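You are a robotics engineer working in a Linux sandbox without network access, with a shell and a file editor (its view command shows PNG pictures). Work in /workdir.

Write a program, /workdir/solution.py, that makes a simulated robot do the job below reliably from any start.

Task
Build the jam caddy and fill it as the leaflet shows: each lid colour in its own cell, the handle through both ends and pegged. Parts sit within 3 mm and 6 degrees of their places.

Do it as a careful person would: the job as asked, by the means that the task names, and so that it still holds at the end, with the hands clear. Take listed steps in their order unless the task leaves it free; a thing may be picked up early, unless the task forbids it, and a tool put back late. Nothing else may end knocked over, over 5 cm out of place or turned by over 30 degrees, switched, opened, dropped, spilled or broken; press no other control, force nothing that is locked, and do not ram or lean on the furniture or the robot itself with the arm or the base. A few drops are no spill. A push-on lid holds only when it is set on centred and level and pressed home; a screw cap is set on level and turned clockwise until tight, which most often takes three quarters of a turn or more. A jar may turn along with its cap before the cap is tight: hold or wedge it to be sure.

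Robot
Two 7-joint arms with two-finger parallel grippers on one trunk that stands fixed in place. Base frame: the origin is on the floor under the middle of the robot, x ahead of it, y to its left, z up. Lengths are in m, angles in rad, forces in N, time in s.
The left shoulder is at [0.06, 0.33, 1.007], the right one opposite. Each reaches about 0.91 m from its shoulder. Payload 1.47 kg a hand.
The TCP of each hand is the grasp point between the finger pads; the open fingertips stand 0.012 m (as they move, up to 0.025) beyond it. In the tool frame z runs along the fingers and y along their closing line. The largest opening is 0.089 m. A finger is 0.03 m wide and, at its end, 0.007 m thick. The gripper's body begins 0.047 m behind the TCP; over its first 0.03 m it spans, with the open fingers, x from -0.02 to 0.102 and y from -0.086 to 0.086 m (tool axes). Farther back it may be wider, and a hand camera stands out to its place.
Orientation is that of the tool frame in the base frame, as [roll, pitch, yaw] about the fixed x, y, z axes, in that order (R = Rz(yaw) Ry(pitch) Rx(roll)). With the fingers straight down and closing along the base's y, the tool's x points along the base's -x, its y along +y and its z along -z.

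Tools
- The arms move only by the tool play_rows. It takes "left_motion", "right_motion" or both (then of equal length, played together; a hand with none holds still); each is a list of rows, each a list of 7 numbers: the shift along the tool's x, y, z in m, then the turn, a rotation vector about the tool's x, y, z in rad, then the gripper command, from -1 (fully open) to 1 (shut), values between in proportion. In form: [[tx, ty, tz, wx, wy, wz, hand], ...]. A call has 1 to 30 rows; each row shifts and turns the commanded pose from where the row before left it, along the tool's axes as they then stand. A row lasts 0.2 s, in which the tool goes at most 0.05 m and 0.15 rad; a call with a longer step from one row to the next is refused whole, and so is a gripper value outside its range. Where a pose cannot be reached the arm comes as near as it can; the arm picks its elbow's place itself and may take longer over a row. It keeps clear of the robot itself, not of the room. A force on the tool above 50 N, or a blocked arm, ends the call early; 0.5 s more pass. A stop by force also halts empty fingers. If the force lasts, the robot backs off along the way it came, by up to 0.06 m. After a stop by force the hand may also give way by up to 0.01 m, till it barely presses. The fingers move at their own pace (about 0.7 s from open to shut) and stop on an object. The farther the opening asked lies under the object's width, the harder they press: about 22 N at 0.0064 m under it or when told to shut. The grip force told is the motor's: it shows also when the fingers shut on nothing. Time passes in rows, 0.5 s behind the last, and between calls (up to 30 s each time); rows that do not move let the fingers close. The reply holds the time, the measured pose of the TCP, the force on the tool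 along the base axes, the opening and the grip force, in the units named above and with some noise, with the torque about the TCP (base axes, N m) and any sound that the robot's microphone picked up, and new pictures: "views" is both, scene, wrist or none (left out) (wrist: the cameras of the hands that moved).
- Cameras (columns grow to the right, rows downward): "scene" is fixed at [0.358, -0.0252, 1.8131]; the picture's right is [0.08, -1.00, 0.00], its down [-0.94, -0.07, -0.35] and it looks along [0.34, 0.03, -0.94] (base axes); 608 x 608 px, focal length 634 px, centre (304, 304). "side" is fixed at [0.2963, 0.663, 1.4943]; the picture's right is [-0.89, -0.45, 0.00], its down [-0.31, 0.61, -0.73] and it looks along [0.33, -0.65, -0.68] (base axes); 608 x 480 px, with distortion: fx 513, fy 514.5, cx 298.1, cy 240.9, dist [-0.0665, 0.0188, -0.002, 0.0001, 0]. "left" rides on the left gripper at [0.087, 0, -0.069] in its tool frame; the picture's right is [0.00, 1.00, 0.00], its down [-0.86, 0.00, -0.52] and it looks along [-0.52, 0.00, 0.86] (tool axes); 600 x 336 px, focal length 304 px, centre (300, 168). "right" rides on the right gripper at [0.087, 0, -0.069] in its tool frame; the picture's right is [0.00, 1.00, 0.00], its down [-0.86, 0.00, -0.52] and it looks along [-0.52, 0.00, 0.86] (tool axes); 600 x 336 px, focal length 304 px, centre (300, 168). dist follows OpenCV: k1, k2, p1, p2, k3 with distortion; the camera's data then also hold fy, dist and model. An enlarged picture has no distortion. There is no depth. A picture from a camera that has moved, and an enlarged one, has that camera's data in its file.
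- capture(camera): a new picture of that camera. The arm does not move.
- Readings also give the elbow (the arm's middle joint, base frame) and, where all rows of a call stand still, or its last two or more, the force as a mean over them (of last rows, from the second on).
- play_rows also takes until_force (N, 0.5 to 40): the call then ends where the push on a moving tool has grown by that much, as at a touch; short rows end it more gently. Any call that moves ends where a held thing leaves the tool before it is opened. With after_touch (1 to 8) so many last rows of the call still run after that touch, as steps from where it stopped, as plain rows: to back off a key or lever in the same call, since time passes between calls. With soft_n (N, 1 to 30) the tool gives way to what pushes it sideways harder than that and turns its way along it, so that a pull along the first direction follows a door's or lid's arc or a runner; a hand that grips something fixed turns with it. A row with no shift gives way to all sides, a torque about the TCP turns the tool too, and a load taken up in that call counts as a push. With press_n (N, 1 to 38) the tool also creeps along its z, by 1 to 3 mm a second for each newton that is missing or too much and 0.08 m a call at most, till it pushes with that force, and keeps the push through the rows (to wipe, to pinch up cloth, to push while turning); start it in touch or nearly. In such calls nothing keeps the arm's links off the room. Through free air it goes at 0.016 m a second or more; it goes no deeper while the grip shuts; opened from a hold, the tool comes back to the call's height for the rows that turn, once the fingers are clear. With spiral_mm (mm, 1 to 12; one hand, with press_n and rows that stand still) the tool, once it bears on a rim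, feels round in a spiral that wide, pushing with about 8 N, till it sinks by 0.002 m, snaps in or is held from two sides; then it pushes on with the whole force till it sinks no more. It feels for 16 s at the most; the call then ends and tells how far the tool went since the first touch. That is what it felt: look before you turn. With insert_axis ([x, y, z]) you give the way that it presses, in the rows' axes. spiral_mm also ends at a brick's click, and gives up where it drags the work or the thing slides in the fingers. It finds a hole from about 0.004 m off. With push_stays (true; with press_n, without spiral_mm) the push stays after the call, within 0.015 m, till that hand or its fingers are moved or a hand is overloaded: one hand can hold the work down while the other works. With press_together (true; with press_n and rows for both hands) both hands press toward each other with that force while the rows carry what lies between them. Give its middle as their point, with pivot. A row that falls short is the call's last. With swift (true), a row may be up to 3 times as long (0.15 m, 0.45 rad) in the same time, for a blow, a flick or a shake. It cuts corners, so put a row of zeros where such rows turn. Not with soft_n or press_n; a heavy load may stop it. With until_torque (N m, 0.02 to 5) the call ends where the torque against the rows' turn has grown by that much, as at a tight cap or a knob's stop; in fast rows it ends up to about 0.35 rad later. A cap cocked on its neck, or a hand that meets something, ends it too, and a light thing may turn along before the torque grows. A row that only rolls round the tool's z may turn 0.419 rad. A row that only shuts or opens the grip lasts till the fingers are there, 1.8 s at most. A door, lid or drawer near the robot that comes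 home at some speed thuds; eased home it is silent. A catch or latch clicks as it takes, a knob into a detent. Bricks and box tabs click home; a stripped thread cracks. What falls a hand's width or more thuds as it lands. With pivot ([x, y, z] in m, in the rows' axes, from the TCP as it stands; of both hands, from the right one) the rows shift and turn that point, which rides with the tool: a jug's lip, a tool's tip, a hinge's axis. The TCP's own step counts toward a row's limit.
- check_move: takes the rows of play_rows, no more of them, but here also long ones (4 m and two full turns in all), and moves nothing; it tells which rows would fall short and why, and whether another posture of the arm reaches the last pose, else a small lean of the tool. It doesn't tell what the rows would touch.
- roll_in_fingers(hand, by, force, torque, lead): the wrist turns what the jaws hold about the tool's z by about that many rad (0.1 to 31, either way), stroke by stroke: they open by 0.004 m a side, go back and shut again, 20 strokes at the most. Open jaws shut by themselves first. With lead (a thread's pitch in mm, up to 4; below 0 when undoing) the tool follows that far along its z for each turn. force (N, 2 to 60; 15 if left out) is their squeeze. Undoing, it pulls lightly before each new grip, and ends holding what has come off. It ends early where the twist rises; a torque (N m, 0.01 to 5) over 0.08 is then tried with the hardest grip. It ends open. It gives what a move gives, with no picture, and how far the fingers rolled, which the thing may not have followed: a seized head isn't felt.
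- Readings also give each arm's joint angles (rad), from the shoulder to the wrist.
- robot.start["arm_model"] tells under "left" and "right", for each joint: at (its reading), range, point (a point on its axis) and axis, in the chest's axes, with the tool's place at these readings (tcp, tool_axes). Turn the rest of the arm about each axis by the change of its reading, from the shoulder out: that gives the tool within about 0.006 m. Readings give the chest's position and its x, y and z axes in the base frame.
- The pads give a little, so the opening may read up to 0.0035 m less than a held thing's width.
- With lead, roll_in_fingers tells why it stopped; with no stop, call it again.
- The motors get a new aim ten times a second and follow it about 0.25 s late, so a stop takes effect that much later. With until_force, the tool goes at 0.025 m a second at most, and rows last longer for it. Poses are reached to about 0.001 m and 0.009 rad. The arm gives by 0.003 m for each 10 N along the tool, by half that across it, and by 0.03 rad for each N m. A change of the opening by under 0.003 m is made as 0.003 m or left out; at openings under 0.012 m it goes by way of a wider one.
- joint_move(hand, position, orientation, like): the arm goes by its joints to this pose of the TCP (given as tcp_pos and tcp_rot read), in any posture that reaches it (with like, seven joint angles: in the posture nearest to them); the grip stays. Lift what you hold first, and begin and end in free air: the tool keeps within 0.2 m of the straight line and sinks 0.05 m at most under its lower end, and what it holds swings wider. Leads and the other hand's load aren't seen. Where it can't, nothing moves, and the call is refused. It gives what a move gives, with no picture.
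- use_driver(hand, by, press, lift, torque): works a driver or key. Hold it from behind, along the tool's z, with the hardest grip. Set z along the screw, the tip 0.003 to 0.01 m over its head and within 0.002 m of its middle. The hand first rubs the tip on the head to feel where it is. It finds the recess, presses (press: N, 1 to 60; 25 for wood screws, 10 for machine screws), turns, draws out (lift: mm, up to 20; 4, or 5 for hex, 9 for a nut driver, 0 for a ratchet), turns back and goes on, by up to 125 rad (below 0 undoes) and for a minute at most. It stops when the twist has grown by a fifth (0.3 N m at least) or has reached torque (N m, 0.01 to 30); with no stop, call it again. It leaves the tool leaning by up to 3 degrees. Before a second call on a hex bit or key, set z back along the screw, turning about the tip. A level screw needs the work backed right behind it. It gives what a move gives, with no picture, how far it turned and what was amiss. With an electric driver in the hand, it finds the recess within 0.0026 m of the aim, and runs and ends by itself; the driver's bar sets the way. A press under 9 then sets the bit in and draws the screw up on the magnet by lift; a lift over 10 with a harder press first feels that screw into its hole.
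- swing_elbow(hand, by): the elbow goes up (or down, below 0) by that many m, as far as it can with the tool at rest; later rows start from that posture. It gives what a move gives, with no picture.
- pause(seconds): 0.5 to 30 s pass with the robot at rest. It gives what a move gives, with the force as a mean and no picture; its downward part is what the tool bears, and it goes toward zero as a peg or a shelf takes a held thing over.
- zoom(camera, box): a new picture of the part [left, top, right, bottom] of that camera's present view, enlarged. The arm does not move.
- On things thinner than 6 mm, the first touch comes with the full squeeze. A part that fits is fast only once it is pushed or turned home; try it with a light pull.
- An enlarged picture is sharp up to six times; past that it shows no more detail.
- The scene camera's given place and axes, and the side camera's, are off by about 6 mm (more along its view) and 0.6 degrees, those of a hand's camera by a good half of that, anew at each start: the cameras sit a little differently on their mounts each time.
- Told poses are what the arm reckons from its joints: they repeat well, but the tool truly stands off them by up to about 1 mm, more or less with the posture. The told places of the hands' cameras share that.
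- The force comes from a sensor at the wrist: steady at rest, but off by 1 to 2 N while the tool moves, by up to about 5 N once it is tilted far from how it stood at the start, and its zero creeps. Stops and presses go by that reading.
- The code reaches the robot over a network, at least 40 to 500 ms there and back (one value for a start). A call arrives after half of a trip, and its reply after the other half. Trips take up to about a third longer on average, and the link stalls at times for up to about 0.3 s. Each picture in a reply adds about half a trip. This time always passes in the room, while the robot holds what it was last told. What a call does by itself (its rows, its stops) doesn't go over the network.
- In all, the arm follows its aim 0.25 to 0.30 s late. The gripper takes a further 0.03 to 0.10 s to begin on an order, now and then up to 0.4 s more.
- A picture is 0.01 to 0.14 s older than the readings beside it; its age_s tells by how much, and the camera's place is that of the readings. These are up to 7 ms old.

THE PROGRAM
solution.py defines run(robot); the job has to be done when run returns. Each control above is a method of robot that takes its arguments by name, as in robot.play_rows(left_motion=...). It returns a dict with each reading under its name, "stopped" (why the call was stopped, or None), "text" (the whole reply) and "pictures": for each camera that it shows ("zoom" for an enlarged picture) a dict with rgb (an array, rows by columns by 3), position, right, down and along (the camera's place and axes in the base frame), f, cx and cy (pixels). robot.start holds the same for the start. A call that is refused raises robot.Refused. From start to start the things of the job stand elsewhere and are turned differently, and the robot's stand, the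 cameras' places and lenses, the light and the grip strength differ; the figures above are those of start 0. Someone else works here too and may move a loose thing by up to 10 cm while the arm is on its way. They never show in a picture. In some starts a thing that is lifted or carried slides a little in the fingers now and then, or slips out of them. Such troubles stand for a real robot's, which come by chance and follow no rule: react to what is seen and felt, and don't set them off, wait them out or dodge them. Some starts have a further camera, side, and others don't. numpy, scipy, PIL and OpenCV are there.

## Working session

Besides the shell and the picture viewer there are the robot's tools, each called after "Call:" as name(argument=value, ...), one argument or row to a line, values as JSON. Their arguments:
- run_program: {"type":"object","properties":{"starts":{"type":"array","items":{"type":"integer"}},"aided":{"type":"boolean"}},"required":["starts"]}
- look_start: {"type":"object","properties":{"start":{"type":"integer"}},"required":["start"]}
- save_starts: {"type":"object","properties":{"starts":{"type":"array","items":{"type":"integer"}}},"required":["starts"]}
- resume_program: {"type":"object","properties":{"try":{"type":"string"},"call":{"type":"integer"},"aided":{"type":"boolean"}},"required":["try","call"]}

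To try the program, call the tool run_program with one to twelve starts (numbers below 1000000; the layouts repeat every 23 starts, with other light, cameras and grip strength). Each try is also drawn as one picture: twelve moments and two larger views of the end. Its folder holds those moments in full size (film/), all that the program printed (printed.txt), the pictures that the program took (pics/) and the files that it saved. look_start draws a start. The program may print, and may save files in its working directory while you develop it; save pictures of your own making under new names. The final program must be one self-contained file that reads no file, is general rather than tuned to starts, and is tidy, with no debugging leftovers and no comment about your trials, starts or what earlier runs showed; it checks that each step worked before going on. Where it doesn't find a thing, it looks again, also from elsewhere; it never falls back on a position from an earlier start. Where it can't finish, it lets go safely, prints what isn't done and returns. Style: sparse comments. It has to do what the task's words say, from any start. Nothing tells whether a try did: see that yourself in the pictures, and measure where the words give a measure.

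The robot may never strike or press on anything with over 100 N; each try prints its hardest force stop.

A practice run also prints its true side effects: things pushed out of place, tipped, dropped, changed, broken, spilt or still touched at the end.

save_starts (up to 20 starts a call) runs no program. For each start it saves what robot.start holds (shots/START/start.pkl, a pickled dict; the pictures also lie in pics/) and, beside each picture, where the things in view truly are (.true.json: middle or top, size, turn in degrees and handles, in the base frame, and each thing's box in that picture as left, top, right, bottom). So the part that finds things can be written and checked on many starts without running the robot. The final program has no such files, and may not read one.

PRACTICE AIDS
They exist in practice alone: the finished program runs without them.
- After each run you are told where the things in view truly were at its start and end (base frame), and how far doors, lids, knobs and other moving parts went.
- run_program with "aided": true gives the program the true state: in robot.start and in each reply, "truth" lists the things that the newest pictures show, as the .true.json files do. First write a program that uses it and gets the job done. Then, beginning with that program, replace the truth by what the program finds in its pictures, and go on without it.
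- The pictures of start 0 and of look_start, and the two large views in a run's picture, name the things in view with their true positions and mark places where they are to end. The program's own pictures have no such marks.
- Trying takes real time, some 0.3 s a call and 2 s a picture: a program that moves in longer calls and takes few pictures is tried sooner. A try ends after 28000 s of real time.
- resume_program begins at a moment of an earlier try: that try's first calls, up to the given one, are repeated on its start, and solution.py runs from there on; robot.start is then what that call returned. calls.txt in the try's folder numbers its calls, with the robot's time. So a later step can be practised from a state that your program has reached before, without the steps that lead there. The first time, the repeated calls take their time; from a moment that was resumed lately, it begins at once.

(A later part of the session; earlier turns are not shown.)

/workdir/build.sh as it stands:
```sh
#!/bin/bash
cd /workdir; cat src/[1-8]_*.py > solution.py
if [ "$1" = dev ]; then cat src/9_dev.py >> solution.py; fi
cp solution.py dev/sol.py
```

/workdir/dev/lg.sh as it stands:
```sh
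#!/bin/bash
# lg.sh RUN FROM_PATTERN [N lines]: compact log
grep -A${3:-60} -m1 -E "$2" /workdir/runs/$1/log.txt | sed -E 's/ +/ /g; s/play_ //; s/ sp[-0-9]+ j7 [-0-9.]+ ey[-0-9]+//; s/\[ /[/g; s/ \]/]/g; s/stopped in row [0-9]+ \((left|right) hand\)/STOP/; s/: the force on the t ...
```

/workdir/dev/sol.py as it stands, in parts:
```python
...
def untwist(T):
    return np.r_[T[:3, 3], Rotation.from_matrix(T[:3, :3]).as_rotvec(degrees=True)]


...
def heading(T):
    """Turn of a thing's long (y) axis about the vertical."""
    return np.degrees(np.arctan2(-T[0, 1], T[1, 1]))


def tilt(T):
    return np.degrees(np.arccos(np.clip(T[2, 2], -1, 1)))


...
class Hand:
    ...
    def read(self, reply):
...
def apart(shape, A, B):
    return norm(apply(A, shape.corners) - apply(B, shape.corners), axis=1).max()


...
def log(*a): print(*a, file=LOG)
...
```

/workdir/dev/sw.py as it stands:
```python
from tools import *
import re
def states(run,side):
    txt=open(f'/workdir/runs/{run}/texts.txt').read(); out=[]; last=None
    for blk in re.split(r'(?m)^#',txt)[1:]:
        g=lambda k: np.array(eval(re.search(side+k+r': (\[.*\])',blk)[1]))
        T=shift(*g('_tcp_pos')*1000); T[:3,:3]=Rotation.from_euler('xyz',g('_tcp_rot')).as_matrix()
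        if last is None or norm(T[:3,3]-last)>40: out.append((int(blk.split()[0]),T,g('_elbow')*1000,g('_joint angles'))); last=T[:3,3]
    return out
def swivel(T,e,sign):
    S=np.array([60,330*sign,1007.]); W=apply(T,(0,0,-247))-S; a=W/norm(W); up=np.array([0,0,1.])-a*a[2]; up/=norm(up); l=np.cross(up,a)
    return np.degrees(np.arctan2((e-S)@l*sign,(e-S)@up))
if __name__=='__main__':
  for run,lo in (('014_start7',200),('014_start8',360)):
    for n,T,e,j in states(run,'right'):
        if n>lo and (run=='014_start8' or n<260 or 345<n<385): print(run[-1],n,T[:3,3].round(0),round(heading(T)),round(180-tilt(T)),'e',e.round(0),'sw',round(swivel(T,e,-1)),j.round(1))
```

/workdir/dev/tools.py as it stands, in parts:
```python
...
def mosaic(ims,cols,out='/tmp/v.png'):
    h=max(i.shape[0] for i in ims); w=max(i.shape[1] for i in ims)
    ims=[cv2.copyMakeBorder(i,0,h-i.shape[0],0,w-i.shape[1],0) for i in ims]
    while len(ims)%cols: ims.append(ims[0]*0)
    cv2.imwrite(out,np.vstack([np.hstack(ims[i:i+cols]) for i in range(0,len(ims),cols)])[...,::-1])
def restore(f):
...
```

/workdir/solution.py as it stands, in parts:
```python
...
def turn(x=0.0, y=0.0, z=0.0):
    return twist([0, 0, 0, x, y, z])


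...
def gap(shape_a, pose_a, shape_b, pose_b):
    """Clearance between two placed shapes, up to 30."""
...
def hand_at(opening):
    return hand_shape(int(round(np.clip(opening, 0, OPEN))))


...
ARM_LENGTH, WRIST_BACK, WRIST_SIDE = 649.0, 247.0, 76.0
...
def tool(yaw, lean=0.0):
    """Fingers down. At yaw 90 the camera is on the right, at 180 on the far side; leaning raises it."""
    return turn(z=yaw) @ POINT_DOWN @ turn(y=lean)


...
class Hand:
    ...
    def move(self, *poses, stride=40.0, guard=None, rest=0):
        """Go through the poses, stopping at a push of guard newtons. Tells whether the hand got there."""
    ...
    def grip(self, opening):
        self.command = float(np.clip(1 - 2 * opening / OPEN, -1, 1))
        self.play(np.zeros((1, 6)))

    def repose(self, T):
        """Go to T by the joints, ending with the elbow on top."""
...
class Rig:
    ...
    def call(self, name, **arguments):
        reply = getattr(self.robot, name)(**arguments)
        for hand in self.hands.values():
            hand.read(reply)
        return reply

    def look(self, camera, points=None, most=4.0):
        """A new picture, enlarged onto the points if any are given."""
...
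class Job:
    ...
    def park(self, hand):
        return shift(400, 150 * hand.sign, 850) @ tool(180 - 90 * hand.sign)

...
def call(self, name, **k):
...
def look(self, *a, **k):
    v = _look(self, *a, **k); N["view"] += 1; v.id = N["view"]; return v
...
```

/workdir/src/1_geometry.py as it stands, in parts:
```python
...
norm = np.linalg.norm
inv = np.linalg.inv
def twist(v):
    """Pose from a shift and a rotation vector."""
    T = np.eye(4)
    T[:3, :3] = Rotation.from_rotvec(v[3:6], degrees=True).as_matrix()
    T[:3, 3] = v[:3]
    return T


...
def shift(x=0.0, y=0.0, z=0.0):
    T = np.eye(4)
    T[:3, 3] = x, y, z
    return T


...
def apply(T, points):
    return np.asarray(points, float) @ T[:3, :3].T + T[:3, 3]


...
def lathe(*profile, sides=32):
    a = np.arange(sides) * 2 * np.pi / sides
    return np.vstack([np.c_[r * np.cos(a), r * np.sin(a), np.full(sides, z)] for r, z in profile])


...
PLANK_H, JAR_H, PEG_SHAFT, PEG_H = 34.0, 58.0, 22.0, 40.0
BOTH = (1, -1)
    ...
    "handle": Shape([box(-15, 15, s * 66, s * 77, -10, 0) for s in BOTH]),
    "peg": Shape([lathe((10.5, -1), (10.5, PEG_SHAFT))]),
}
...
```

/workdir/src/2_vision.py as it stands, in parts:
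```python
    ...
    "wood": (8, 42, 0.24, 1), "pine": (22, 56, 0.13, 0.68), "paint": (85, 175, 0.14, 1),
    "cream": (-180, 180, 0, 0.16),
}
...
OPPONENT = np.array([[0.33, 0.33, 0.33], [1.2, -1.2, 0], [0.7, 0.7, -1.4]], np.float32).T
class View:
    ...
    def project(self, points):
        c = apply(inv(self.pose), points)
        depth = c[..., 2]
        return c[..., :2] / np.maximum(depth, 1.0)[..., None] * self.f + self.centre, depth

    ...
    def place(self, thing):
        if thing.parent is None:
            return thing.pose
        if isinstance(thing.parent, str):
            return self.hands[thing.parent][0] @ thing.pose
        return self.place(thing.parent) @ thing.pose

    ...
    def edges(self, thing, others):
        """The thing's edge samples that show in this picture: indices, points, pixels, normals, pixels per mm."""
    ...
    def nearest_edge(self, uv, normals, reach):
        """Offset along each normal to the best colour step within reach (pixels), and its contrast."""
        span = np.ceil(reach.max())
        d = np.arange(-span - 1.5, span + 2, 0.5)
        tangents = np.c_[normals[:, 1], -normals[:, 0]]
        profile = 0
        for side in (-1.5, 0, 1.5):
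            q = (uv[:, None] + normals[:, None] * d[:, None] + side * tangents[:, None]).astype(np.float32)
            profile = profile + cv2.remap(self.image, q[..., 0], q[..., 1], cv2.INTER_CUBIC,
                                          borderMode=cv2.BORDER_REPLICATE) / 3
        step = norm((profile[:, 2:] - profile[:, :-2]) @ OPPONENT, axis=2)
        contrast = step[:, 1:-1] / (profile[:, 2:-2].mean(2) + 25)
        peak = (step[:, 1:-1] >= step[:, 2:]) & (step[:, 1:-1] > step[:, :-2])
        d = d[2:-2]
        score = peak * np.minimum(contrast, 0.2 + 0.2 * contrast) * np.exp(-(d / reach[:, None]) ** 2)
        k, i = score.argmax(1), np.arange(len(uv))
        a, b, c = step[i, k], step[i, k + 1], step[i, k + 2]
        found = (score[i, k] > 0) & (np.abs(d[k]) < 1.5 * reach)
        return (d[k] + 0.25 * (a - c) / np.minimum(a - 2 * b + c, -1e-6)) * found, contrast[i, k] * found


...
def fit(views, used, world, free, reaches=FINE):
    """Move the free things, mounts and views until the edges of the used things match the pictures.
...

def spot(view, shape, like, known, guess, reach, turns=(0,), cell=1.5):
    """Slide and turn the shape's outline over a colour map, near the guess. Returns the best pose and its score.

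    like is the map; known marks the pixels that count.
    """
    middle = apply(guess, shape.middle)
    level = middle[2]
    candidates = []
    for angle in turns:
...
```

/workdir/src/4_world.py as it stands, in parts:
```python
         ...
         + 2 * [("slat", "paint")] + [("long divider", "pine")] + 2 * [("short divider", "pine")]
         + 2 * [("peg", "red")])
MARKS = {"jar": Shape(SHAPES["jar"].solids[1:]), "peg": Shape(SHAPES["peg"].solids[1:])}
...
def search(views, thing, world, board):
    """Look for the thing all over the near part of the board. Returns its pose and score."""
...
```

View /tmp/v.png

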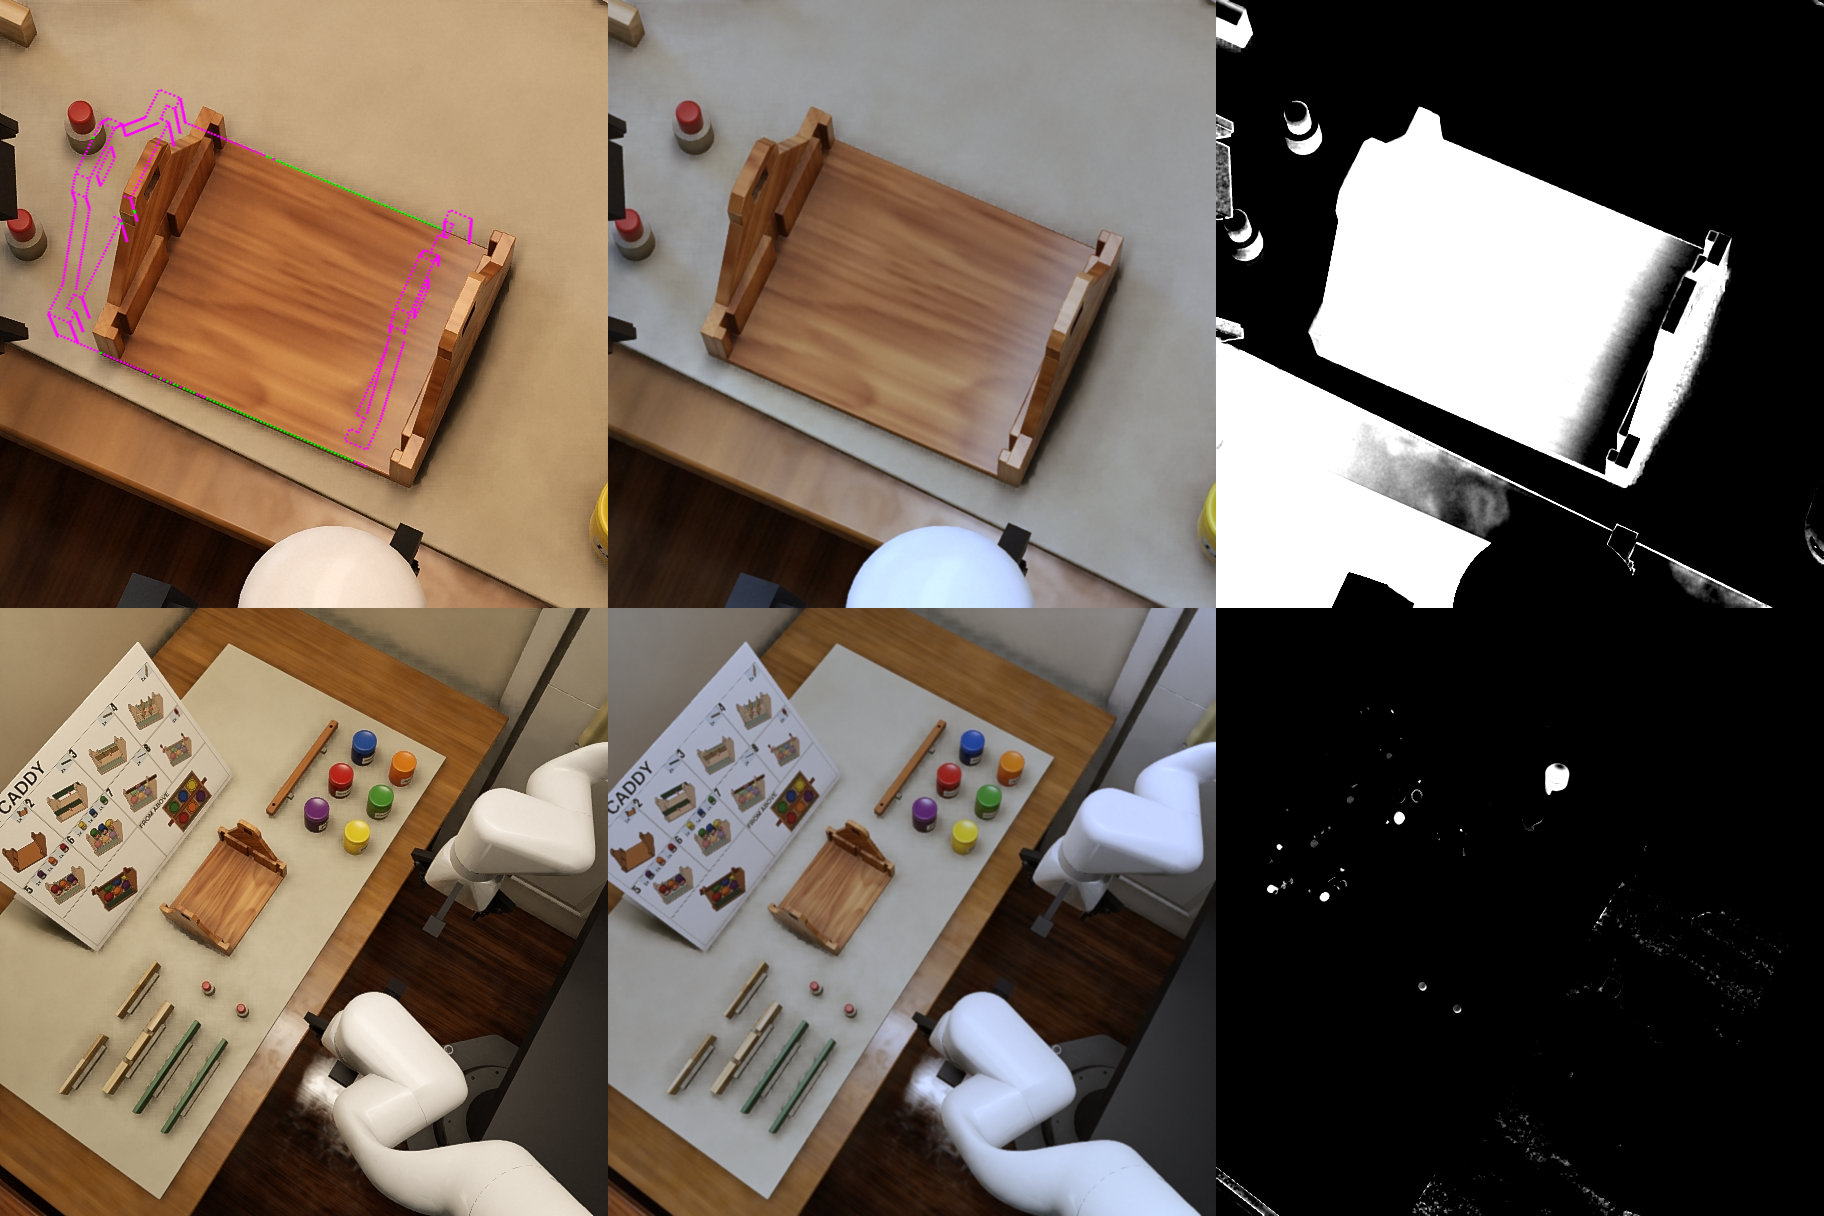

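```bash
cd /workdir && python - <<'E'
s=open('src/2_vision.py').read()
s=s.replace('''def spot(view, shape''','''def scan(views, thing, world, *ranges):
    """The thing's pose, shifted and turned about its middle over these six ranges, whose edges show best."""
    moves = np.array(list(itertools.product(*(np.atleast_1d(r) for r in ranges))), float)
    turns, middle = Rotation.from_rotvec(moves[:, 3:], degrees=True).as_matrix(), thing.shape.middle
    score = np.zeros(len(moves))
    for view in views:
        k, _, _, normals, scale, weight = view.edges(thing, world)
        every = slice(None, None, 1 + len(k) // 300)
        k, side, weight = k[every], (normals * np.maximum(scale, 1)[:, None])[every], weight[every] * every.step
        for i in range(0, len(moves) if len(k) else 0, 1000):
            points = (thing.shape.points[k] - middle) @ turns[i:i + 1000].transpose(0, 2, 1)
            uv = view.project(apply(view.place(thing), points + middle + moves[i:i + 1000, None, :3]))[0]
            a, b = (cv2.remap(view.image, (uv + s * side).astype(np.float32), None, cv2.INTER_LINEAR,
                              borderMode=cv2.BORDER_REPLICATE) for s in BOTH)
            contrast = norm((a - b) @ OPPONENT, axis=2) / ((a + b).mean(2) / 2 + 25)
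            score[i:i + 1000] += np.minimum(contrast, 0.2) @ weight
    return thing.pose @ shift(*middle) @ twist(moves[score.argmax()]) @ shift(*-middle)


def span(reach, step):
    return np.arange(-(reach // step), reach // step + 1) * step


def spot(view, shape''')
s=s.replace('''        span = np.ceil(reach.max())
        d = np.arange(-span - 1.5, span + 2, 0.5)''','''        d = span(np.ceil(reach.max()) + 1.5, 0.5)''')
s=s.replace('''    "cream": (-180''','''    "pink": (-14, 10, 0.25, 1), "cream": (-180''')
open('src/2_vision.py','w').write(s)
s=open('src/4_world.py').read()
s=s.replace('("peg", "red")','("peg", "pink")')
open('src/4_world.py','w').write(s)
s=open('src/1_geometry.py').read()
s=s.replace('lathe((10.5, -1), (10.5, PEG_SHAFT))','lathe((10.5, -1), (10.5, 20))')
open('src/1_geometry.py','w').write(s)
E
./build.sh dev; cd dev; ./lg.sh 014_start4 "sight0*4[0-9] short" 40 | grep -v '#' | head -24
cat > t21.py <<'E'
from tools import *
import glob,re,time
for run in sorted(glob.glob('/workdir/runs/01[34]_start*')):
    m=re.search(r'calibrate_scene.*\n fit(\d+)',open(run+'/log.txt').read())
    if not m: continue
    V,U,W,free,re_=restore(f'{run}/fit{int(m[1]):03d}.pkl'); v=V[0]; f=U[0]; v.mount.pose=np.eye(4)
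    t=time.time(); seen=scan(V,f,W,span(36,1.5),span(36,1.5),0,0,0,0); t=time.time()-t
    v.mount.pose = inv(v.told) @ shift(*(f.pose-seen)[:3,3]) @ v.pose
    print(run[-10:],(seen-f.pose)[:3,3],round(t,2),end=''); fit(V,U,W,free,re_)
E
python t21.py
```

```text
 sight49 short divider r30 True (758.8,202.2,731.0 h-1.45 t0.0) moved 10.9
seat left short divider long divider [call 149, 685s]
 fit22 frame 0.77/1879 d[-0.04 0.05 -0.25 0. -0. 0.08] short divider 0.56/266 d[0.26 -3.42 2.85 -0.1 -0.02 0.14] long divider 0.85/411 d[-0.09 0.01 -0.05 0. 0.22 -0.11] nudge 0.27 1.70 0.37
line_up left short divider [call 155, 721s]
 fit23 frame 0.80/1329 d[0.16 -0.23 0.1 0. 0. -0.1] short divider 0.70/187 d[-0. 2.22 -0.89 1.07 -0.2 0.08] long divider 0.84/404 d[-0.08 0.01 -0.01 0. 0.51 0.02] nudge 0.16 1.54 0.36
 lined [-0.21 0.32 0.38 -0.02 -0.17 0.22]
ease left [call 159, 730s]
 eased False
 fit24 frame 0.80/1347 d[0.08 0.2 0.09 0. 0. 0.02] short divider 0.67/185 d[-0.01 0.27 -0.64 1.1 -0.16 0.01] long divider 0.84/408 d[-0.01 -0.01 -0.01 0. 0.09 -0.] nudge 0.12 1.29 0.29
line_up left short divider [call 177, 846s]
 fit25 frame 0.81/1347 d[-0.03 -0.03 0.01 0. 0. -0.01] short divider 0.72/185 d[-0.04 0.14 -0. -0.15 -0.17 -0.01] long divider 0.85/406 d[-0.04 -0.03 -0.01 0. 0.02 -0.] nudge 0.13 1.40 0.28
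 fit26 frame 0.82/1354 d[-0.11 -0.28 -0.02 0. 0. 0.01] short divider 0.70/185 d[0.06 0.26 -0.07 0.02 -0.08 0.05] long divider 0.86/396 d[-0. 0.01 -0.02 0. 0.12 0.02] nudge 0.12 1.51 0.34
 lined [-0.55 0.19 0.19 0.19 -0.08 0.32]
013_start0 [ 7.53 -4.45  0.  ] 0.12 fit1 frame 0.96/558 d[-0.  0.  0.  0. -0. -0.] mount [-0.57  3.64  0.23 -0.21 -0.21  0.21] nudge
013_start1 [-7.47 -3.08 -0.  ] 0.1 fit2 frame 0.97/778 d[ 0. -0.  0.  0. -0. -0.] mount [ 6.52 -4.88 -2.04 -0.02 -0.52 -0.68] nudge
013_start2 [-6.   -1.51  0.  ] 0.08 fit3 frame 0.94/804 d[ 0.  0.  0. -0.  0.  0.] mount [ 0.62 -0.19 11.42  0.08 -0.38  0.03] nudge
013_start3 [9.07 8.93 0.  ] 0.07 fit4 frame 0.97/720 d[-0. -0.  0. -0.  0.  0.] mount [-3.27  3.89  4.01 -0.36  0.53 -0.27] nudge
014_start1 [-7.48 -3.04 -0.  ] 0.08 fit5 frame 0.95/808 d[ 0.  0.  0.  0. -0. -0.] mount [ 4.34 -4.63 -2.17 -0.02 -0.43 -0.46] nudge
014_start2 [-6.   -1.52  0.  ] 0.08 fit6 frame 0.95/860 d[ 0.  0.  0.  0. -0.  0.] mount [-0.03 -0.22 10.45  0.08 -0.35  0.03] nudge
014_start4 [-14.99  -9.02  -0.  ] 0.07 fit7 frame 0.98/447 d[0. 0. 0. 0. 0. 0.] mount [-1.6  -5.6  -1.48  0.52 -0.3   0.08] nudge
014_start5 [ 4.54  4.46 -0.  ] 0.08 fit8 frame 0.97/870 d[ 0.  0.  0. -0.  0. -0.] mount [-7.44  1.02 -2.47 -0.19  0.37 -0.19] nudge
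014_start7 [-7.49  1.54 -0.  ] 0.08 fit9 frame 0.98/716 d[0. 0. 0. 0. 0. 0.] mount [ 1.14 -9.71  2.58 -0.18  0.13 -0.08] nudge
014_start8 [-1.5  1.5 -0. ] 0.07 fit10 frame 0.98/554 d[ 0.  0.  0. -0.  0. -0.] mount [ 5.   -2.43  1.08 -0.03 -0.2  -0.01] nudge
014_start9 [0. 0. 0.] 0.06 fit11 frame 0.98/756 d[ 0.  0.  0.  0.  0. -0.] mount [ 1.23 -5.72 10.38 -0.31 -0.11  0.26] nudge
```

```bash
cd /workdir/dev; cat > t22.py <<'E'
from tools import *
import glob,re,time,sol
raw=sol._fit
for run in sorted(glob.glob('/workdir/runs/014_start*')):
    txt=open(run+'/log.txt').read()
    for m in re.finditer(r'(?m)^seat .*\n(?:  #.*\n)* fit(\d+)',txt):
        out=[]
        for use in (0,1):
            V,U,W,free,re_=restore(f'{run}/fit{int(m[1]):03d}.pkl'); f,t=U[:2]; b=t.pose
            if t.kind=='jar' and int(m[1])%3: break
            if use: t.pose=scan(V,t,W,0,span(22,1.5),span(8,2),span(10,2),0,0); s=untwist(inv(b)@t.pose)
            sh,n=raw(V,U,W,free,re_)[t]; out.append((sh,n,t.pose))
        if out: print(run[-1],m[1],t.name[:8],'%.2f/%d %.2f/%d'%(out[0][:2]+out[1][:2]),'scan',s[1:4].round(0),'diff %.1f'%apart(t.shape,out[0][2],out[1][2]),'final',untwist(inv(b)@t.pose)[1:4].round(1))
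E
time python t22.py
```

```text
1 9 slat 0.88/333 0.88/333 scan [-0.  2. -0.] diff 0.0 final [0.  1.1 0. ]
1 13 slat 0.97/314 0.98/313 scan [-1.  4.  2.] diff 0.1 final [-1.   1.6  0.2]
1 17 long div 0.77/528 0.77/526 scan [-1.  4.  2.] diff 0.1 final [-0.9  2.   0.2]
1 22 short di 0.90/362 0.90/364 scan [-2.  4.  0.] diff 0.1 final [-0.   3.4  0.4]
1 26 short di 0.84/350 0.85/350 scan [-2.  4.  0.] diff 0.1 final [0.1 3.2 0.5]
1 30 purple j 0.76/237 0.76/237 scan [-2.  2.  2.] diff 0.1 final [-2.4  1.7  0.6]
1 42 yellow j 0.76/243 0.76/242 scan [-1.  2.  4.] diff 0.2 final [-1.7  1.6  1.4]
2 9 slat 0.88/317 0.88/317 scan [-0.  2. -0.] diff 0.0 final [0.4 2.4 0.2]
2 13 slat 0.90/276 0.91/276 scan [-2.  2. -0.] diff 0.1 final [-0.7  2.8 -0.1]
2 17 long div 0.62/450 0.62/450 scan [0. 0. 0.] diff 0.0 final [-1.   1.1  0.1]
2 22 short di 0.82/397 0.82/397 scan [-2.  0.  0.] diff 0.1 final [-1.8  0.7  0.5]
2 26 short di 0.76/378 0.76/378 scan [2. 0. 0.] diff 0.0 final [1.3 2.1 0.1]
2 30 purple j 0.88/272 0.88/272 scan [-0.  4.  2.] diff 0.1 final [-0.4  3.6  0.7]
2 36 orange j 0.79/307 0.80/307 scan [-4.  4. -2.] diff 0.2 final [-1.9  4.   0.6]
2 42 red jar 0.85/281 0.85/280 scan [-2.  4. -0.] diff 0.1 final [-0.5  3.6  0.5]
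4 9 slat 0.91/309 0.90/309 scan [-0.  2. -0.] diff 0.0 final [0.  1.7 0. ]
4 13 slat 0.99/288 0.99/287 scan [-2.  6.  2.] diff 0.2 final [0.7 1.8 0.4]
4 17 long div 0.79/554 0.79/554 scan [-1.  2.  0.] diff 0.0 final [-0.6  0.8  0.3]
4 22 short di 0.56/266 0.81/263 scan [ 8.  4. -2.] diff 13.2 final [9.8 2.8 0. ]
5 10 slat 0.86/319 0.87/319 scan [ 1.  0. -0.] diff 0.1 final [1.8 0.5 0.1]
5 15 slat 0.92/276 0.92/276 scan [-2.  2. -0.] diff 0.1 final [-0.3  1.9  0.2]
5 20 long div 0.56/561 0.56/561 scan [0. 2. 0.] diff 0.0 final [0.7 1.5 0.4]
5 26 short di 0.77/343 0.59/346 scan [-1.  2. -2.] diff 2.7 final [-0.4  2.1 -1.9]
5 31 short di 0.79/350 0.79/351 scan [2. 2. 0.] diff 0.0 final [0.3 2.4 0.4]
5 36 purple j 0.64/294 0.64/294 scan [-1.  0. -0.] diff 0.0 final [ 0.2 -0.2  0.7]
5 51 yellow j 0.72/246 0.72/246 scan [-3.  2. -2.] diff 0.1 final [-1.5  3.3  0.1]
7 9 slat 0.99/297 0.99/297 scan [-0.  0. -0.] diff 0.0 final [0.7 1.  0.5]
7 13 slat 0.99/276 0.99/276 scan [-0.  2. -0.] diff 0.1 final [-0.4  3.8  0.4]
7 17 long div 0.87/517 0.88/517 scan [0. 2. 0.] diff 0.0 final [0.3 2.5 0.4]
7 24 short di 0.90/285 0.90/285 scan [2. 2. 0.] diff 0.0 final [0.7 2.2 1. ]
7 28 short di 0.93/338 0.93/338 scan [0. 4. 0.] diff 0.0 final [0.1 3.2 0.2]
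7 36 orange j 0.76/242 0.76/242 scan [-1.  0. -0.] diff 0.1 final [-1.3  0.8  0.9]
7 48 blue jar 0.89/263 0.88/263 scan [-0.  0.  2.] diff 0.0 final [0.3 0.8 1.2]
8 9 slat 0.98/287 0.98/287 scan [-0.  0. -0.] diff 0.0 final [ 0.1  1.  -0. ]
8 13 slat 0.97/264 0.96/264 scan [2. 4. 2.] diff 0.2 final [1.7 2.6 0.5]
8 17 long div 0.84/511 0.84/510 scan [1. 4. 2.] diff 0.1 final [0.7 2.7 0.5]
8 22 short di 0.92/266 0.92/266 scan [2. 2. 0.] diff 0.1 final [1.2 2.1 0.3]
8 26 short di 0.91/289 0.92/289 scan [0. 2. 0.] diff 0.0 final [0.1 1.1 0.4]
8 30 purple j 0.90/222 0.89/222 scan [-0.  2. -0.] diff 0.0 final [-0.6  2.   0.5]
8 42 yellow j 0.81/215 0.77/215 scan [-2.  4.  0.] diff 0.2 final [-0.4  3.   0.6]
9 9 slat 0.98/247 0.98/249 scan [-3.  0. -0.] diff 0.2 final [-0.  -0.7  0.2]
9 13 slat 0.99/232 0.99/232 scan [-1.  4.  2.] diff 0.2 final [-0.3  1.   0.2]
9 17 long div 0.90/414 0.89/413 scan [-6.  0.  0.] diff 0.1 final [-2.6  0.7 -0. ]
9 22 short di 0.93/285 0.93/286 scan [-3. -2.  0.] diff 0.1 final [-0.3  0.2  0. ]
9 26 short di 0.88/335 0.89/335 scan [-2.  0.  0.] diff 0.0 final [0.3 2.1 0.7]
9 30 purple j 0.85/262 0.85/262 scan [1. 2. 2.] diff 0.0 final [0.5 1.6 1.5]
real	1m4.911s
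user	2m2.388s
sys	0m0.456s
```

```bash
cd /workdir
cat src/[1-8]_*.py > solution.py; cat >> solution.py <<'E'
np.set_printoptions(precision=1, suppress=True, linewidth=200)
def run(robot):
    job=Job(robot); L,R=job.left,job.right; out=open('log.txt','w')
    def flare(h):
        axis = apply(h.pose, (0, 0, -WRIST_BACK)) - h.shoulder; o=h.sign*np.cross((0,0,1),axis); return (h.elbow-h.shoulder)@o/norm(o)
    def show(tag,h,T=None): print(tag,h.side[0],'flare %.0f'%flare(h),'e',h.elbow,'j',h.joints,'' if T is None else untwist(inv(T)@h.pose),file=out)
    for h in (R,L): h.repose(job.park(h)); show('park',h)
    for T in (shift(620,-200,930)@tool(270,10),shift(620,-200,930)@tool(225,10),shift(620,-200,930)@tool(180,10),shift(620,-200,930)@tool(130,10),shift(620,-300,930)@tool(200,10),shift(620,-100,930)@tool(290,10)):
        R.move(T); show('moved',R,T)
        r=job.rig.call('swing_elbow',hand='right',by=0.15); show(' swung',R,T); print('   ',r['clock'],r['stopped'],r['text'][:150].replace('\n','|'),file=out)
    M=shift(600,0,900)
    A=M@turn(x=-45)@shift(35,0,0)@tool(180); B=M@turn(x=45)@shift(-35,0,0)@tool(180)
    L.grip(34); R.grip(20)
    print('gap',gap(hand_at(34),A,hand_at(20),B),file=out)
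    R.move(B@shift(z=-80)); show('B0',R,B); L.move(A); show('A',L,A); R.move(B,stride=10); show('B',R,B)
    for c in ('scene','left','right'): job.rig.look(c)
    B2=shift(25,0,0)@B; R.move(B2,stride=10,guard=5); show('B2',R,B2); print('gap',gap(hand_at(34),A,hand_at(20),B2),file=out)
    R.move(B@shift(z=-80)); L.move(A@shift(z=-80))
    A=M@tool(270,-45); B=M@turn(x=45)@shift(z=35)@tool(180,0)
    L.move(A); show('A',L,A); R.move(B,stride=10,guard=5); show('B',R,B); print('gap',gap(hand_at(34),A,hand_at(20),B),file=out)
    for c in ('scene','left','right'): job.rig.look(c)
E
```

```text
(no output)
```

Call:
run_program(
  starts=[7],
)

```text
start 7: the program ran to its end; ended at 62 s after 30 calls; force stops 0; side effects: none; picture: runs/015_start7/film.png
truly, at the start (base frame, m): caddy frame middle [0.737, -0.038, 0.795], turned -92.0 degrees; side slat middle [0.597, 0.267, 0.748], turned -92.0 degrees; side slat middle [0.652, 0.265, 0.748], turned -92.0 degrees; long divider middle [0.71, 0.263, 0.748], turned -92.0 degrees; short divider middle [0.771, 0.331, 0.748], turned -92.0 degrees; short divider middle [0.767, 0.186, 0.748], turned -92.0 degrees; strawberry jam jar middle [0.667, -0.331, 0.76], turned -117.0 degrees; apricot jam jar middle [0.579, -0.413, 0.76], turned -100.0 degrees; plum jam jar middle [0.67, -0.246, 0.76], turned -83.0 degrees; gooseberry jam jar middle [0.582, -0.328, 0.76], turned -116.0 degrees; blueberry jam jar middle [0.664, -0.415, 0.76], turned -99.0 degrees; lemon jam jar middle [0.585, -0.243, 0.76], turned -82.0 degrees; handle bar middle [0.747, -0.328, 0.749], turned -92.0 degrees; peg middle [0.597, 0.127, 0.752], turned -92.0 degrees; peg middle [0.667, 0.125, 0.752], turned -92.0 degrees
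truly, at the end (base frame, m): caddy frame middle [0.737, -0.038, 0.795], turned -92.0 degrees; side slat middle [0.597, 0.267, 0.748], turned -92.0 degrees; side slat middle [0.652, 0.265, 0.748], turned -92.0 degrees; long divider middle [0.71, 0.263, 0.748], turned -92.0 degrees; short divider middle [0.771, 0.331, 0.748], turned -92.0 degrees; short divider middle [0.767, 0.186, 0.748], turned -92.0 degrees; strawberry jam jar middle [0.667, -0.331, 0.76], turned -117.0 degrees; apricot jam jar middle [0.579, -0.413, 0.76], turned -100.0 degrees; plum jam jar middle [0.67, -0.246, 0.76], turned -83.0 degrees; gooseberry jam jar middle [0.582, -0.328, 0.76], turned -116.0 degrees; blueberry jam jar middle [0.664, -0.415, 0.76], turned -99.0 degrees; lemon jam jar middle [0.585, -0.243, 0.76], turned -82.0 degrees; handle bar middle [0.747, -0.328, 0.749], turned -92.0 degrees; peg middle [0.597, 0.127, 0.752], turned -92.0 degrees; peg middle [0.667, 0.125, 0.752], turned -92.0 degrees; cream work board middle [0.797, -0.04, 0.738], turned -92.0 degrees
```

```bash
cd /workdir && cut -c1-190 runs/015_start7/log.txt; ls runs/015_start7/pics | grep png | tail -6; cd dev; python - <<'E'
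from tools import *
import glob
fs=sorted(glob.glob('/workdir/runs/015_start7/pics/*.png'))[-6:]
mosaic([cv2.imread(f)[...,::-1] for f in fs],3)
E
```

```text
park r flare -3 e [  81.2 -316.  1304.1] j [ 0.4 -0.1  0.1  2.5  0.   0.7 -1.1] 
park l flare 1 e [  82.8  319.  1303.8] j [ 0.5 -0.1 -0.   2.5 -0.   0.7 -1.1] 
moved r flare -4 e [ 210.  -301.1 1262. ] j [ 0.2  0.4 -0.   1.7  0.2  1.1 -1.5] [ 1.9  0.7 -0.5  0.  -0.6 -0.3]
 swung r flare -4 e [ 210.  -302.1 1262.8] j [ 0.2  0.4 -0.   1.7  0.2  1.1 -1.5] [ 0.9 -0.2 -0.3  0.1 -0.1 -0.2]
    11.2 None clock: 11.2|left_tcp_pos: [0.4002, 0.1504, 0.8501]|left_tcp_rot: [3.141, 0.003, -1.574]|left_ft_force: [-0.1, 0.1, 0.1]|left_wrist_torque: [-0.02, 0.0
moved r flare -10 e [ 187. -295. 1274.] j [ 0.3  0.3 -0.1  1.8  0.2  0.9 -0.7] [ 0.7 -1.1 -0.4 -0.2 -0.1 -0.3]
 swung r flare -10 e [ 187. -295. 1274.] j [ 0.3  0.3 -0.1  1.8  0.2  0.9 -0.7] [ 1.9 -1.1 -0.4 -0.  -0.1 -0.3]
    14.4 None clock: 14.4|left_tcp_pos: [0.4002, 0.1504, 0.8501]|left_tcp_rot: [3.141, 0.003, -1.574]|left_ft_force: [0.0, 0.1, 0.3]|left_wrist_torque: [-0.02, 0.01
moved r flare -15 e [ 179.1 -284.1 1275.9] j [ 0.5  0.3 -0.2  1.9  0.   0.8  0.2] [-0.1 -1.8 -0.7  0.1 -0.  -0.3]
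 swung r flare -15 e [ 180.1 -283.9 1275.9] j [ 0.5  0.3 -0.2  1.9  0.   0.8  0.2] [ 0.4 -1.4 -0.5  0.1 -0.1 -0.4]
    17.6 None clock: 17.6|left_tcp_pos: [0.4002, 0.1504, 0.8501]|left_tcp_rot: [3.141, 0.003, -1.574]|left_ft_force: [0.0, 0.1, 0.0]|left_wrist_torque: [-0.02, 0.01
moved r flare -31 e [ 189.1 -258.2 1264.9] j [ 0.7  0.4 -0.4  1.8 -0.   1.   1.1] [-0.9 -1.  -1.1  0.1  0.1  0. ]
 swung r flare -30 e [ 189.1 -258.2 1264.9] j [ 0.7  0.4 -0.4  1.8 -0.   1.   1.1] [-1.3 -1.1 -1.   0.1  0.1 -0.2]
    21.1 None clock: 21.1|left_tcp_pos: [0.4002, 0.1504, 0.8501]|left_tcp_rot: [3.141, 0.003, -1.574]|left_ft_force: [0.0, 0.0, 0.2]|left_wrist_torque: [-0.01, 0.01
moved r flare -16 e [ 175.1 -309.9 1281. ] j [ 0.3  0.2 -0.3  1.9  0.2  0.8 -0.4] [ 1.8 -1.1 -1.1 -0.2  0.1 -0.3]
 swung r flare -16 e [ 175.1 -309.9 1281. ] j [ 0.3  0.2 -0.3  1.9  0.1  0.8 -0.4] [ 1.6 -1.  -1.  -0.3  0.1 -0.1]
    25.1 None clock: 25.1|left_tcp_pos: [0.4002, 0.1504, 0.8501]|left_tcp_rot: [3.141, 0.003, -1.574]|left_ft_force: [0.0, -0.1, 0.2]|left_wrist_torque: [0.0, 0.01,
moved r flare 5 e [ 237.2 -276.  1241. ] j [ 0.3  0.5  0.1  1.5  0.1  1.2 -1.6] [ 1.9  0.1  0.2  0.  -0.2 -0.3]
 swung r flare 5 e [ 235.9 -276.1 1241.1] j [ 0.3  0.5  0.1  1.5  0.1  1.2 -1.6] [ 1.8 -0.1  0.  -0.1 -0.2 -0.2]
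    29.8 None clock: 29.8|left_tcp_pos: [0.4002, 0.1504, 0.85]|left_tcp_rot: [3.141, 0.003, -1.574]|left_ft_force: [-0.1, -0.1, 0.2]|left_wrist_torque: [0.01, 0.0, 
gap 16.674579484115025
B0 r flare -11 e [ 177.9 -295.8 1278.4] j [ 0.3  0.2 -0.   1.9  1.   1.  -0.3] [ -0.8  -1.3 -79.1  -0.1  -0.2  -0. ]
A l flare -13 e [ 254.1  264.  1222.9] j [ 0.3  0.6  0.   1.6  1.   0.9 -0.3] [ 0.1  1.6 -0.6 -0.2  0.2  0. ]
B r flare -10 e [ 209.1 -273.2 1259. ] j [ 0.4  0.4  0.   1.9  1.   0.8 -0.3] [ 0.1 -1.2  1.2 -0.1 -0.3 -0.1]
B2 r flare -11 e [ 224.9 -270.  1247. ] j [ 0.3  0.5  0.   1.8  1.   0.9 -0.3] [-0.2 -0.4  0.6 -0.2 -0.2 -0.2]
gap 2.3548369999999696
A l flare -29 e [ 225.   252.  1241.9] j [ 0.5  0.5 -0.2  1.8  1.1  0.9  1.2] [-1.4  0.4 -0.4 -0.4 -0.3  0.1]
B r flare -15 e [ 215.1 -276.9 1256.2] j [ 0.3  0.4 -0.1  1.8  1.   1.  -0.3] [-3.6 -1.4 -3.6 -0.2 -0.4 -0. ]
gap 1.4999999999998899
027_scene.png
028_left.png
029_right.png
037_scene.png
038_left.png
039_right.png
```

View /tmp/v.png

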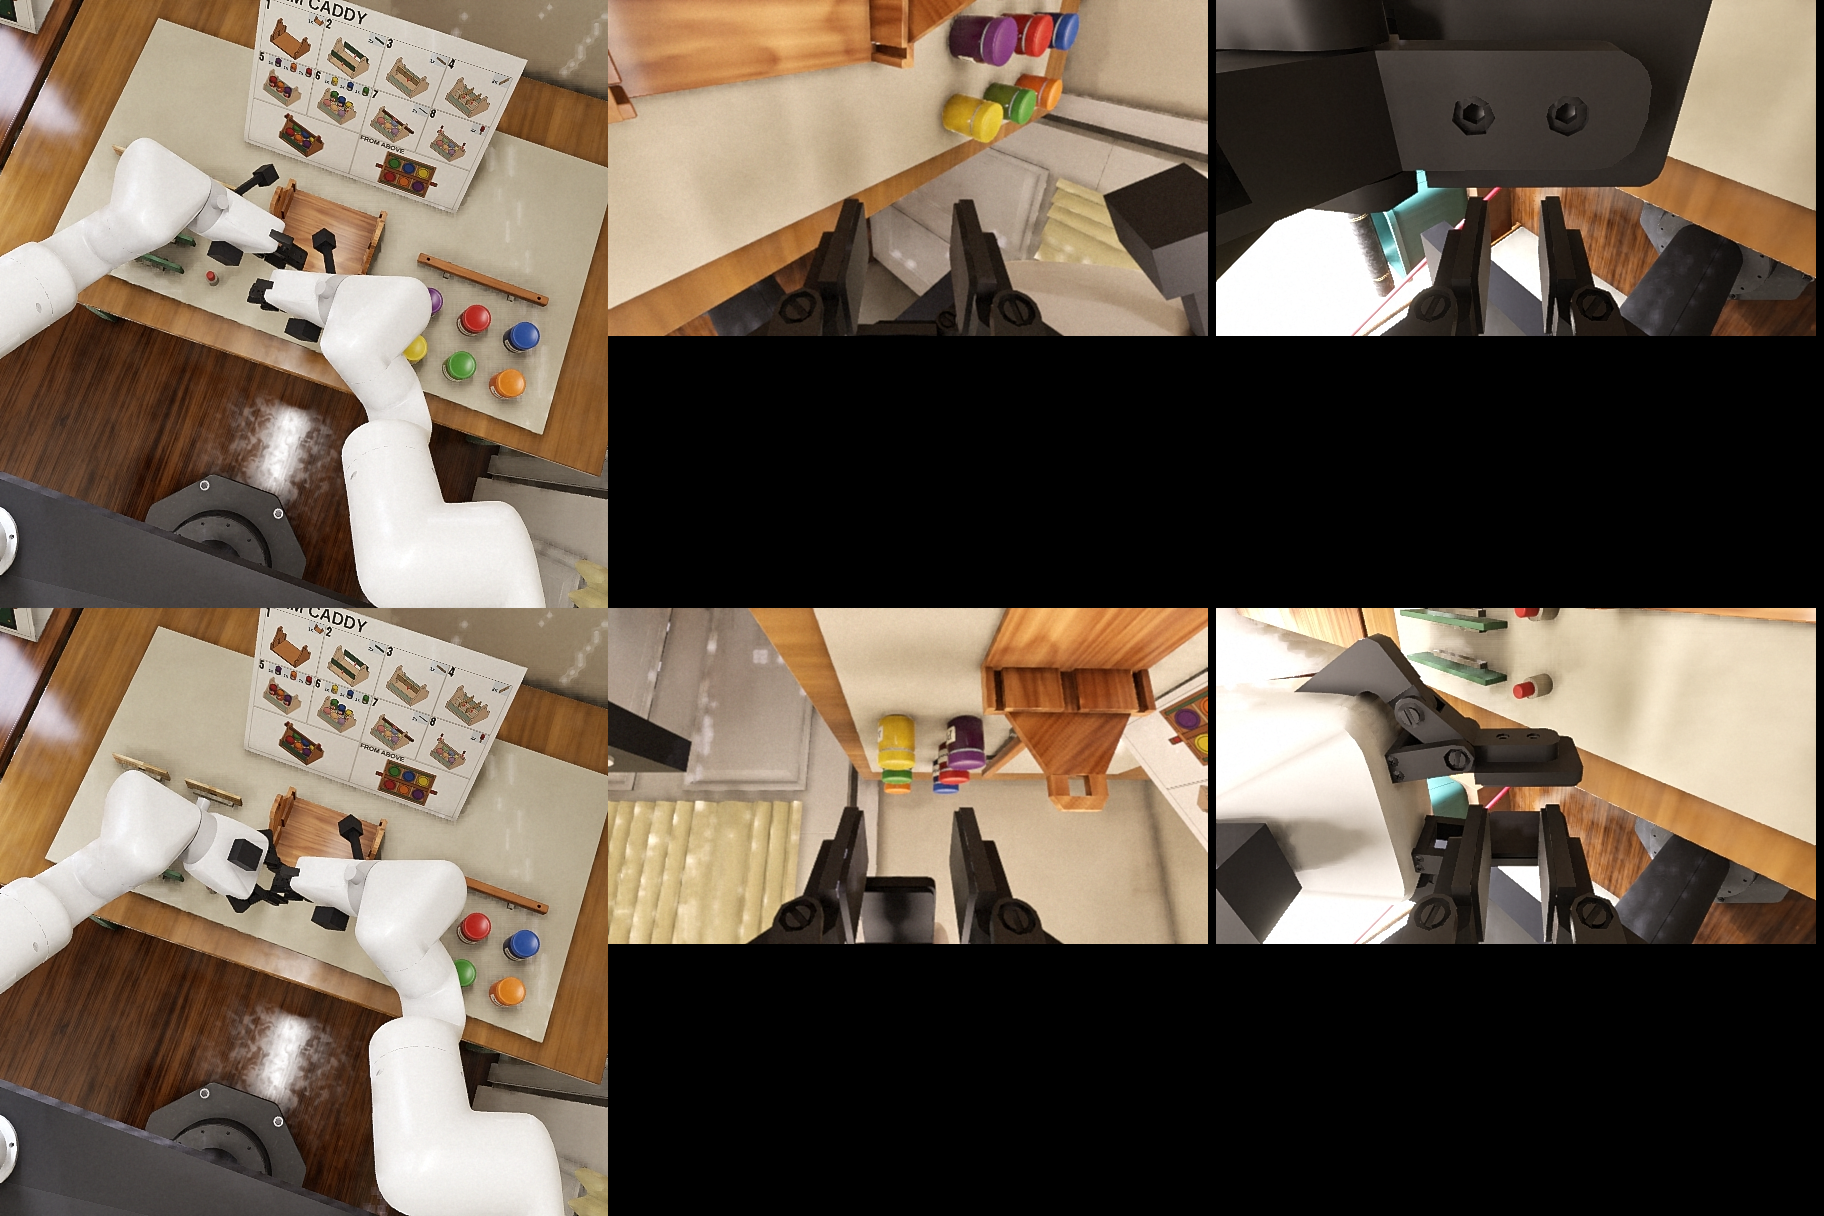

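```bash
cd /workdir/dev; python - <<'E'
from sw import *
def flare(T,e,sign):
    S=np.array([60,330*sign,1007.]); a=apply(T,(0,0,-247))-S; o=sign*np.cross((0,0,1),a); return (e-S)@o/norm(o)
for run,side,sg in (('014_start7','right',-1),('014_start8','left',1)):
    last=0
    for n,T,e,j in states(run,side):
        f=flare(T,e,sg)
        if abs(f-last)>18 or n<40: print(side[0],n,T[:3,3].round(0),round(heading(T)%360),round(180-tilt(T)),'ey',round(e[1]),'fl',round(last),'->',round(f),j.round(1))
        last=f
E
```

```text
r 1 [ 400. -150.  849.] 270 0 ey -316 fl 0 -> -2 [ 0.4 -0.1  0.1  2.5  0.   0.7 -1.1]
r 28 [609. -70. 937.] 270 30 ey -287 fl -2 -> -5 [ 0.3  0.4  0.   1.7  0.6  1.  -1.6]
r 30 [572. -33. 914.] 180 30 ey -232 fl -5 -> -32 [ 1.2  0.3 -0.6  2.1 -0.3  0.4  0.9]
r 32 [611. -42. 922.] 105 10 ey -165 fl -32 -> -63 [ 1.   0.7 -0.6  1.3  0.2  1.3  1.7]
r 34 [542. -99. 946.] 225 50 ey -413 fl -63 -> 107 [-1.1  0.4  1.3  2.4 -1.1 -0.2  0.5]
r 36 [ 522. -149.  966.] 73 15 ey -369 fl 107 -> 52 [-1.5  0.2  1.9  2.2 -0.1  0.8  2.3]
r 130 [ 516. -218.  974.] 64 22 ey -448 fl 52 -> 120 [-1.8  0.5  2.   2.3 -0.3  0.7  2.4]
r 229 [ 574. -407.  874.] 88 10 ey -426 fl 111 -> 88 [-0.9  0.4  0.9  2.  -0.6  1.   1.9]
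r 237 [573. -34. 952.] 239 10 ey -394 fl 89 -> 157 [-0.5  0.8  1.4  1.7 -0.8  1.2 -0. ]
r 257 [ 661. -327.  873.] 103 10 ey -406 fl 171 -> 91 [-0.5  0.7  0.8  1.6 -0.7  1.1  1.8]
r 265 [575.  20. 951.] 255 10 ey -355 fl 88 -> 147 [-0.3  0.9  1.3  1.5 -0.8  1.3 -0.3]
r 286 [ 580. -242.  877.] 103 1 ey -393 fl 163 -> 87 [-0.7  0.5  0.9  1.9 -0.4  1.   1.8]
r 294 [637. -88. 954.] 240 0 ey -352 fl 88 -> 114 [-0.3  0.9  1.2  1.3 -0.8  1.5 -0.2]
r 315 [ 660. -410.  878.] 88 10 ey -421 fl 132 -> 79 [-0.6  0.7  0.7  1.6 -0.6  1.2  1.9]
r 343 [ 577. -321.  882.] 103 20 ey -366 fl 93 -> 59 [-0.5  0.3  0.7  2.  -0.7  1.   1.9]
r 351 [640.  15. 959.] 285 20 ey -322 fl 75 -> 99 [-0.2  1.   1.2  1.1 -0.6  1.4 -1.1]
r 355 [641.  13. 877.] 285 21 ey -341 fl 99 -> 120 [-0.2  1.1  1.2  1.2 -0.7  1.2 -1. ]
r 372 [ 741. -428.  844.] 268 10 ey -458 fl 121 -> 74 [-0.6  1.2  1.   0.9 -0.7  1.4 -1.4]
r 389 [ 704. -377.  896.] 271 10 ey -466 fl 81 -> 104 [-0.7  1.   1.1  1.2 -0.7  1.4 -1.4]
l 1 [ 461.   42. 1007.] 0 0 ey 292 fl 0 -> 3 [ 0.4  0.1  0.2  1.9 -0.   1.2 -2.5]
l 2 [400. 150. 850.] 90 0 ey 319 fl 3 -> 1 [ 0.5 -0.1 -0.   2.5 -0.   0.7 -1.1]
l 7 [736.  12. 929.] 177 20 ey 197 fl 1 -> -19 [ 0.6  0.8 -0.2  1.1  0.   0.9  0.4]
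l 10 [741.  13. 861.] 177 20 ey 192 fl -19 -> -20 [ 0.6  0.9 -0.2  1.1  0.1  0.8  0.4]
l 12 [612.  18. 861.] 180 20 ey 200 fl -20 -> -34 [ 0.9  0.5 -0.4  1.8 -0.   0.5  0.6]
l 14 [612.  18. 932.] 180 20 ey 218 fl -34 -> -29 [ 0.9  0.4 -0.4  1.8 -0.1  0.7  0.6]
l 17 [612. -34. 941.] 90 30 ey 266 fl -29 -> 13 [ 0.3  0.5  0.2  1.5  0.5  0.9 -1.4]
l 19 [575. -70. 915.] 180 30 ey 169 fl 13 -> -54 [ 1.3  0.5 -0.6  1.8 -0.1  0.5  0.9]
l 23 [545.  -4. 949.] 135 50 ey 322 fl -54 -> 49 [-0.2  0.2  0.6  2.3 -0.8 -0.3  0.5]
l 25 [522.  45. 967.] 287 15 ey 286 fl 49 -> -8 [ 0.8  0.1 -0.3  2.   0.2  0.8  2.3]
l 38 [588. 211. 921.] 118 15 ey 302 fl -8 -> -15 [ 0.4  0.2 -0.2  2.   0.4  0.9 -1.2]
l 39 [600. 239. 850.] 87 20 ey 303 fl -15 -> -25 [ 0.2  0.4 -0.2  1.9  0.5  0.9 -1.9]
l 77 [551. -64. 926.] 90 20 ey 234 fl -24 -> -6 [ 0.6  0.4 -0.   1.7  0.4  0.9 -1.2]
l 140 [ 571. -101.  927.] 180 16 ey 153 fl -5 -> -48 [ 1.1  0.6 -0.5  1.4  0.1  0.9  0.7]
l 169 [776. 329. 848.] 87 16 ey 350 fl -55 -> -5 [-0.1  1.  -0.   0.9  0.3  1.2 -1.8]
l 177 [571. -46. 926.] 180 16 ey 191 fl -8 -> -35 [ 1.   0.5 -0.4  1.6  0.   0.9  0.7]
l 200 [522.  48. 967.] 298 19 ey 294 fl -46 -> -7 [ 1.2  0.  -0.6  2.1  0.1  0.7  2.5]
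```

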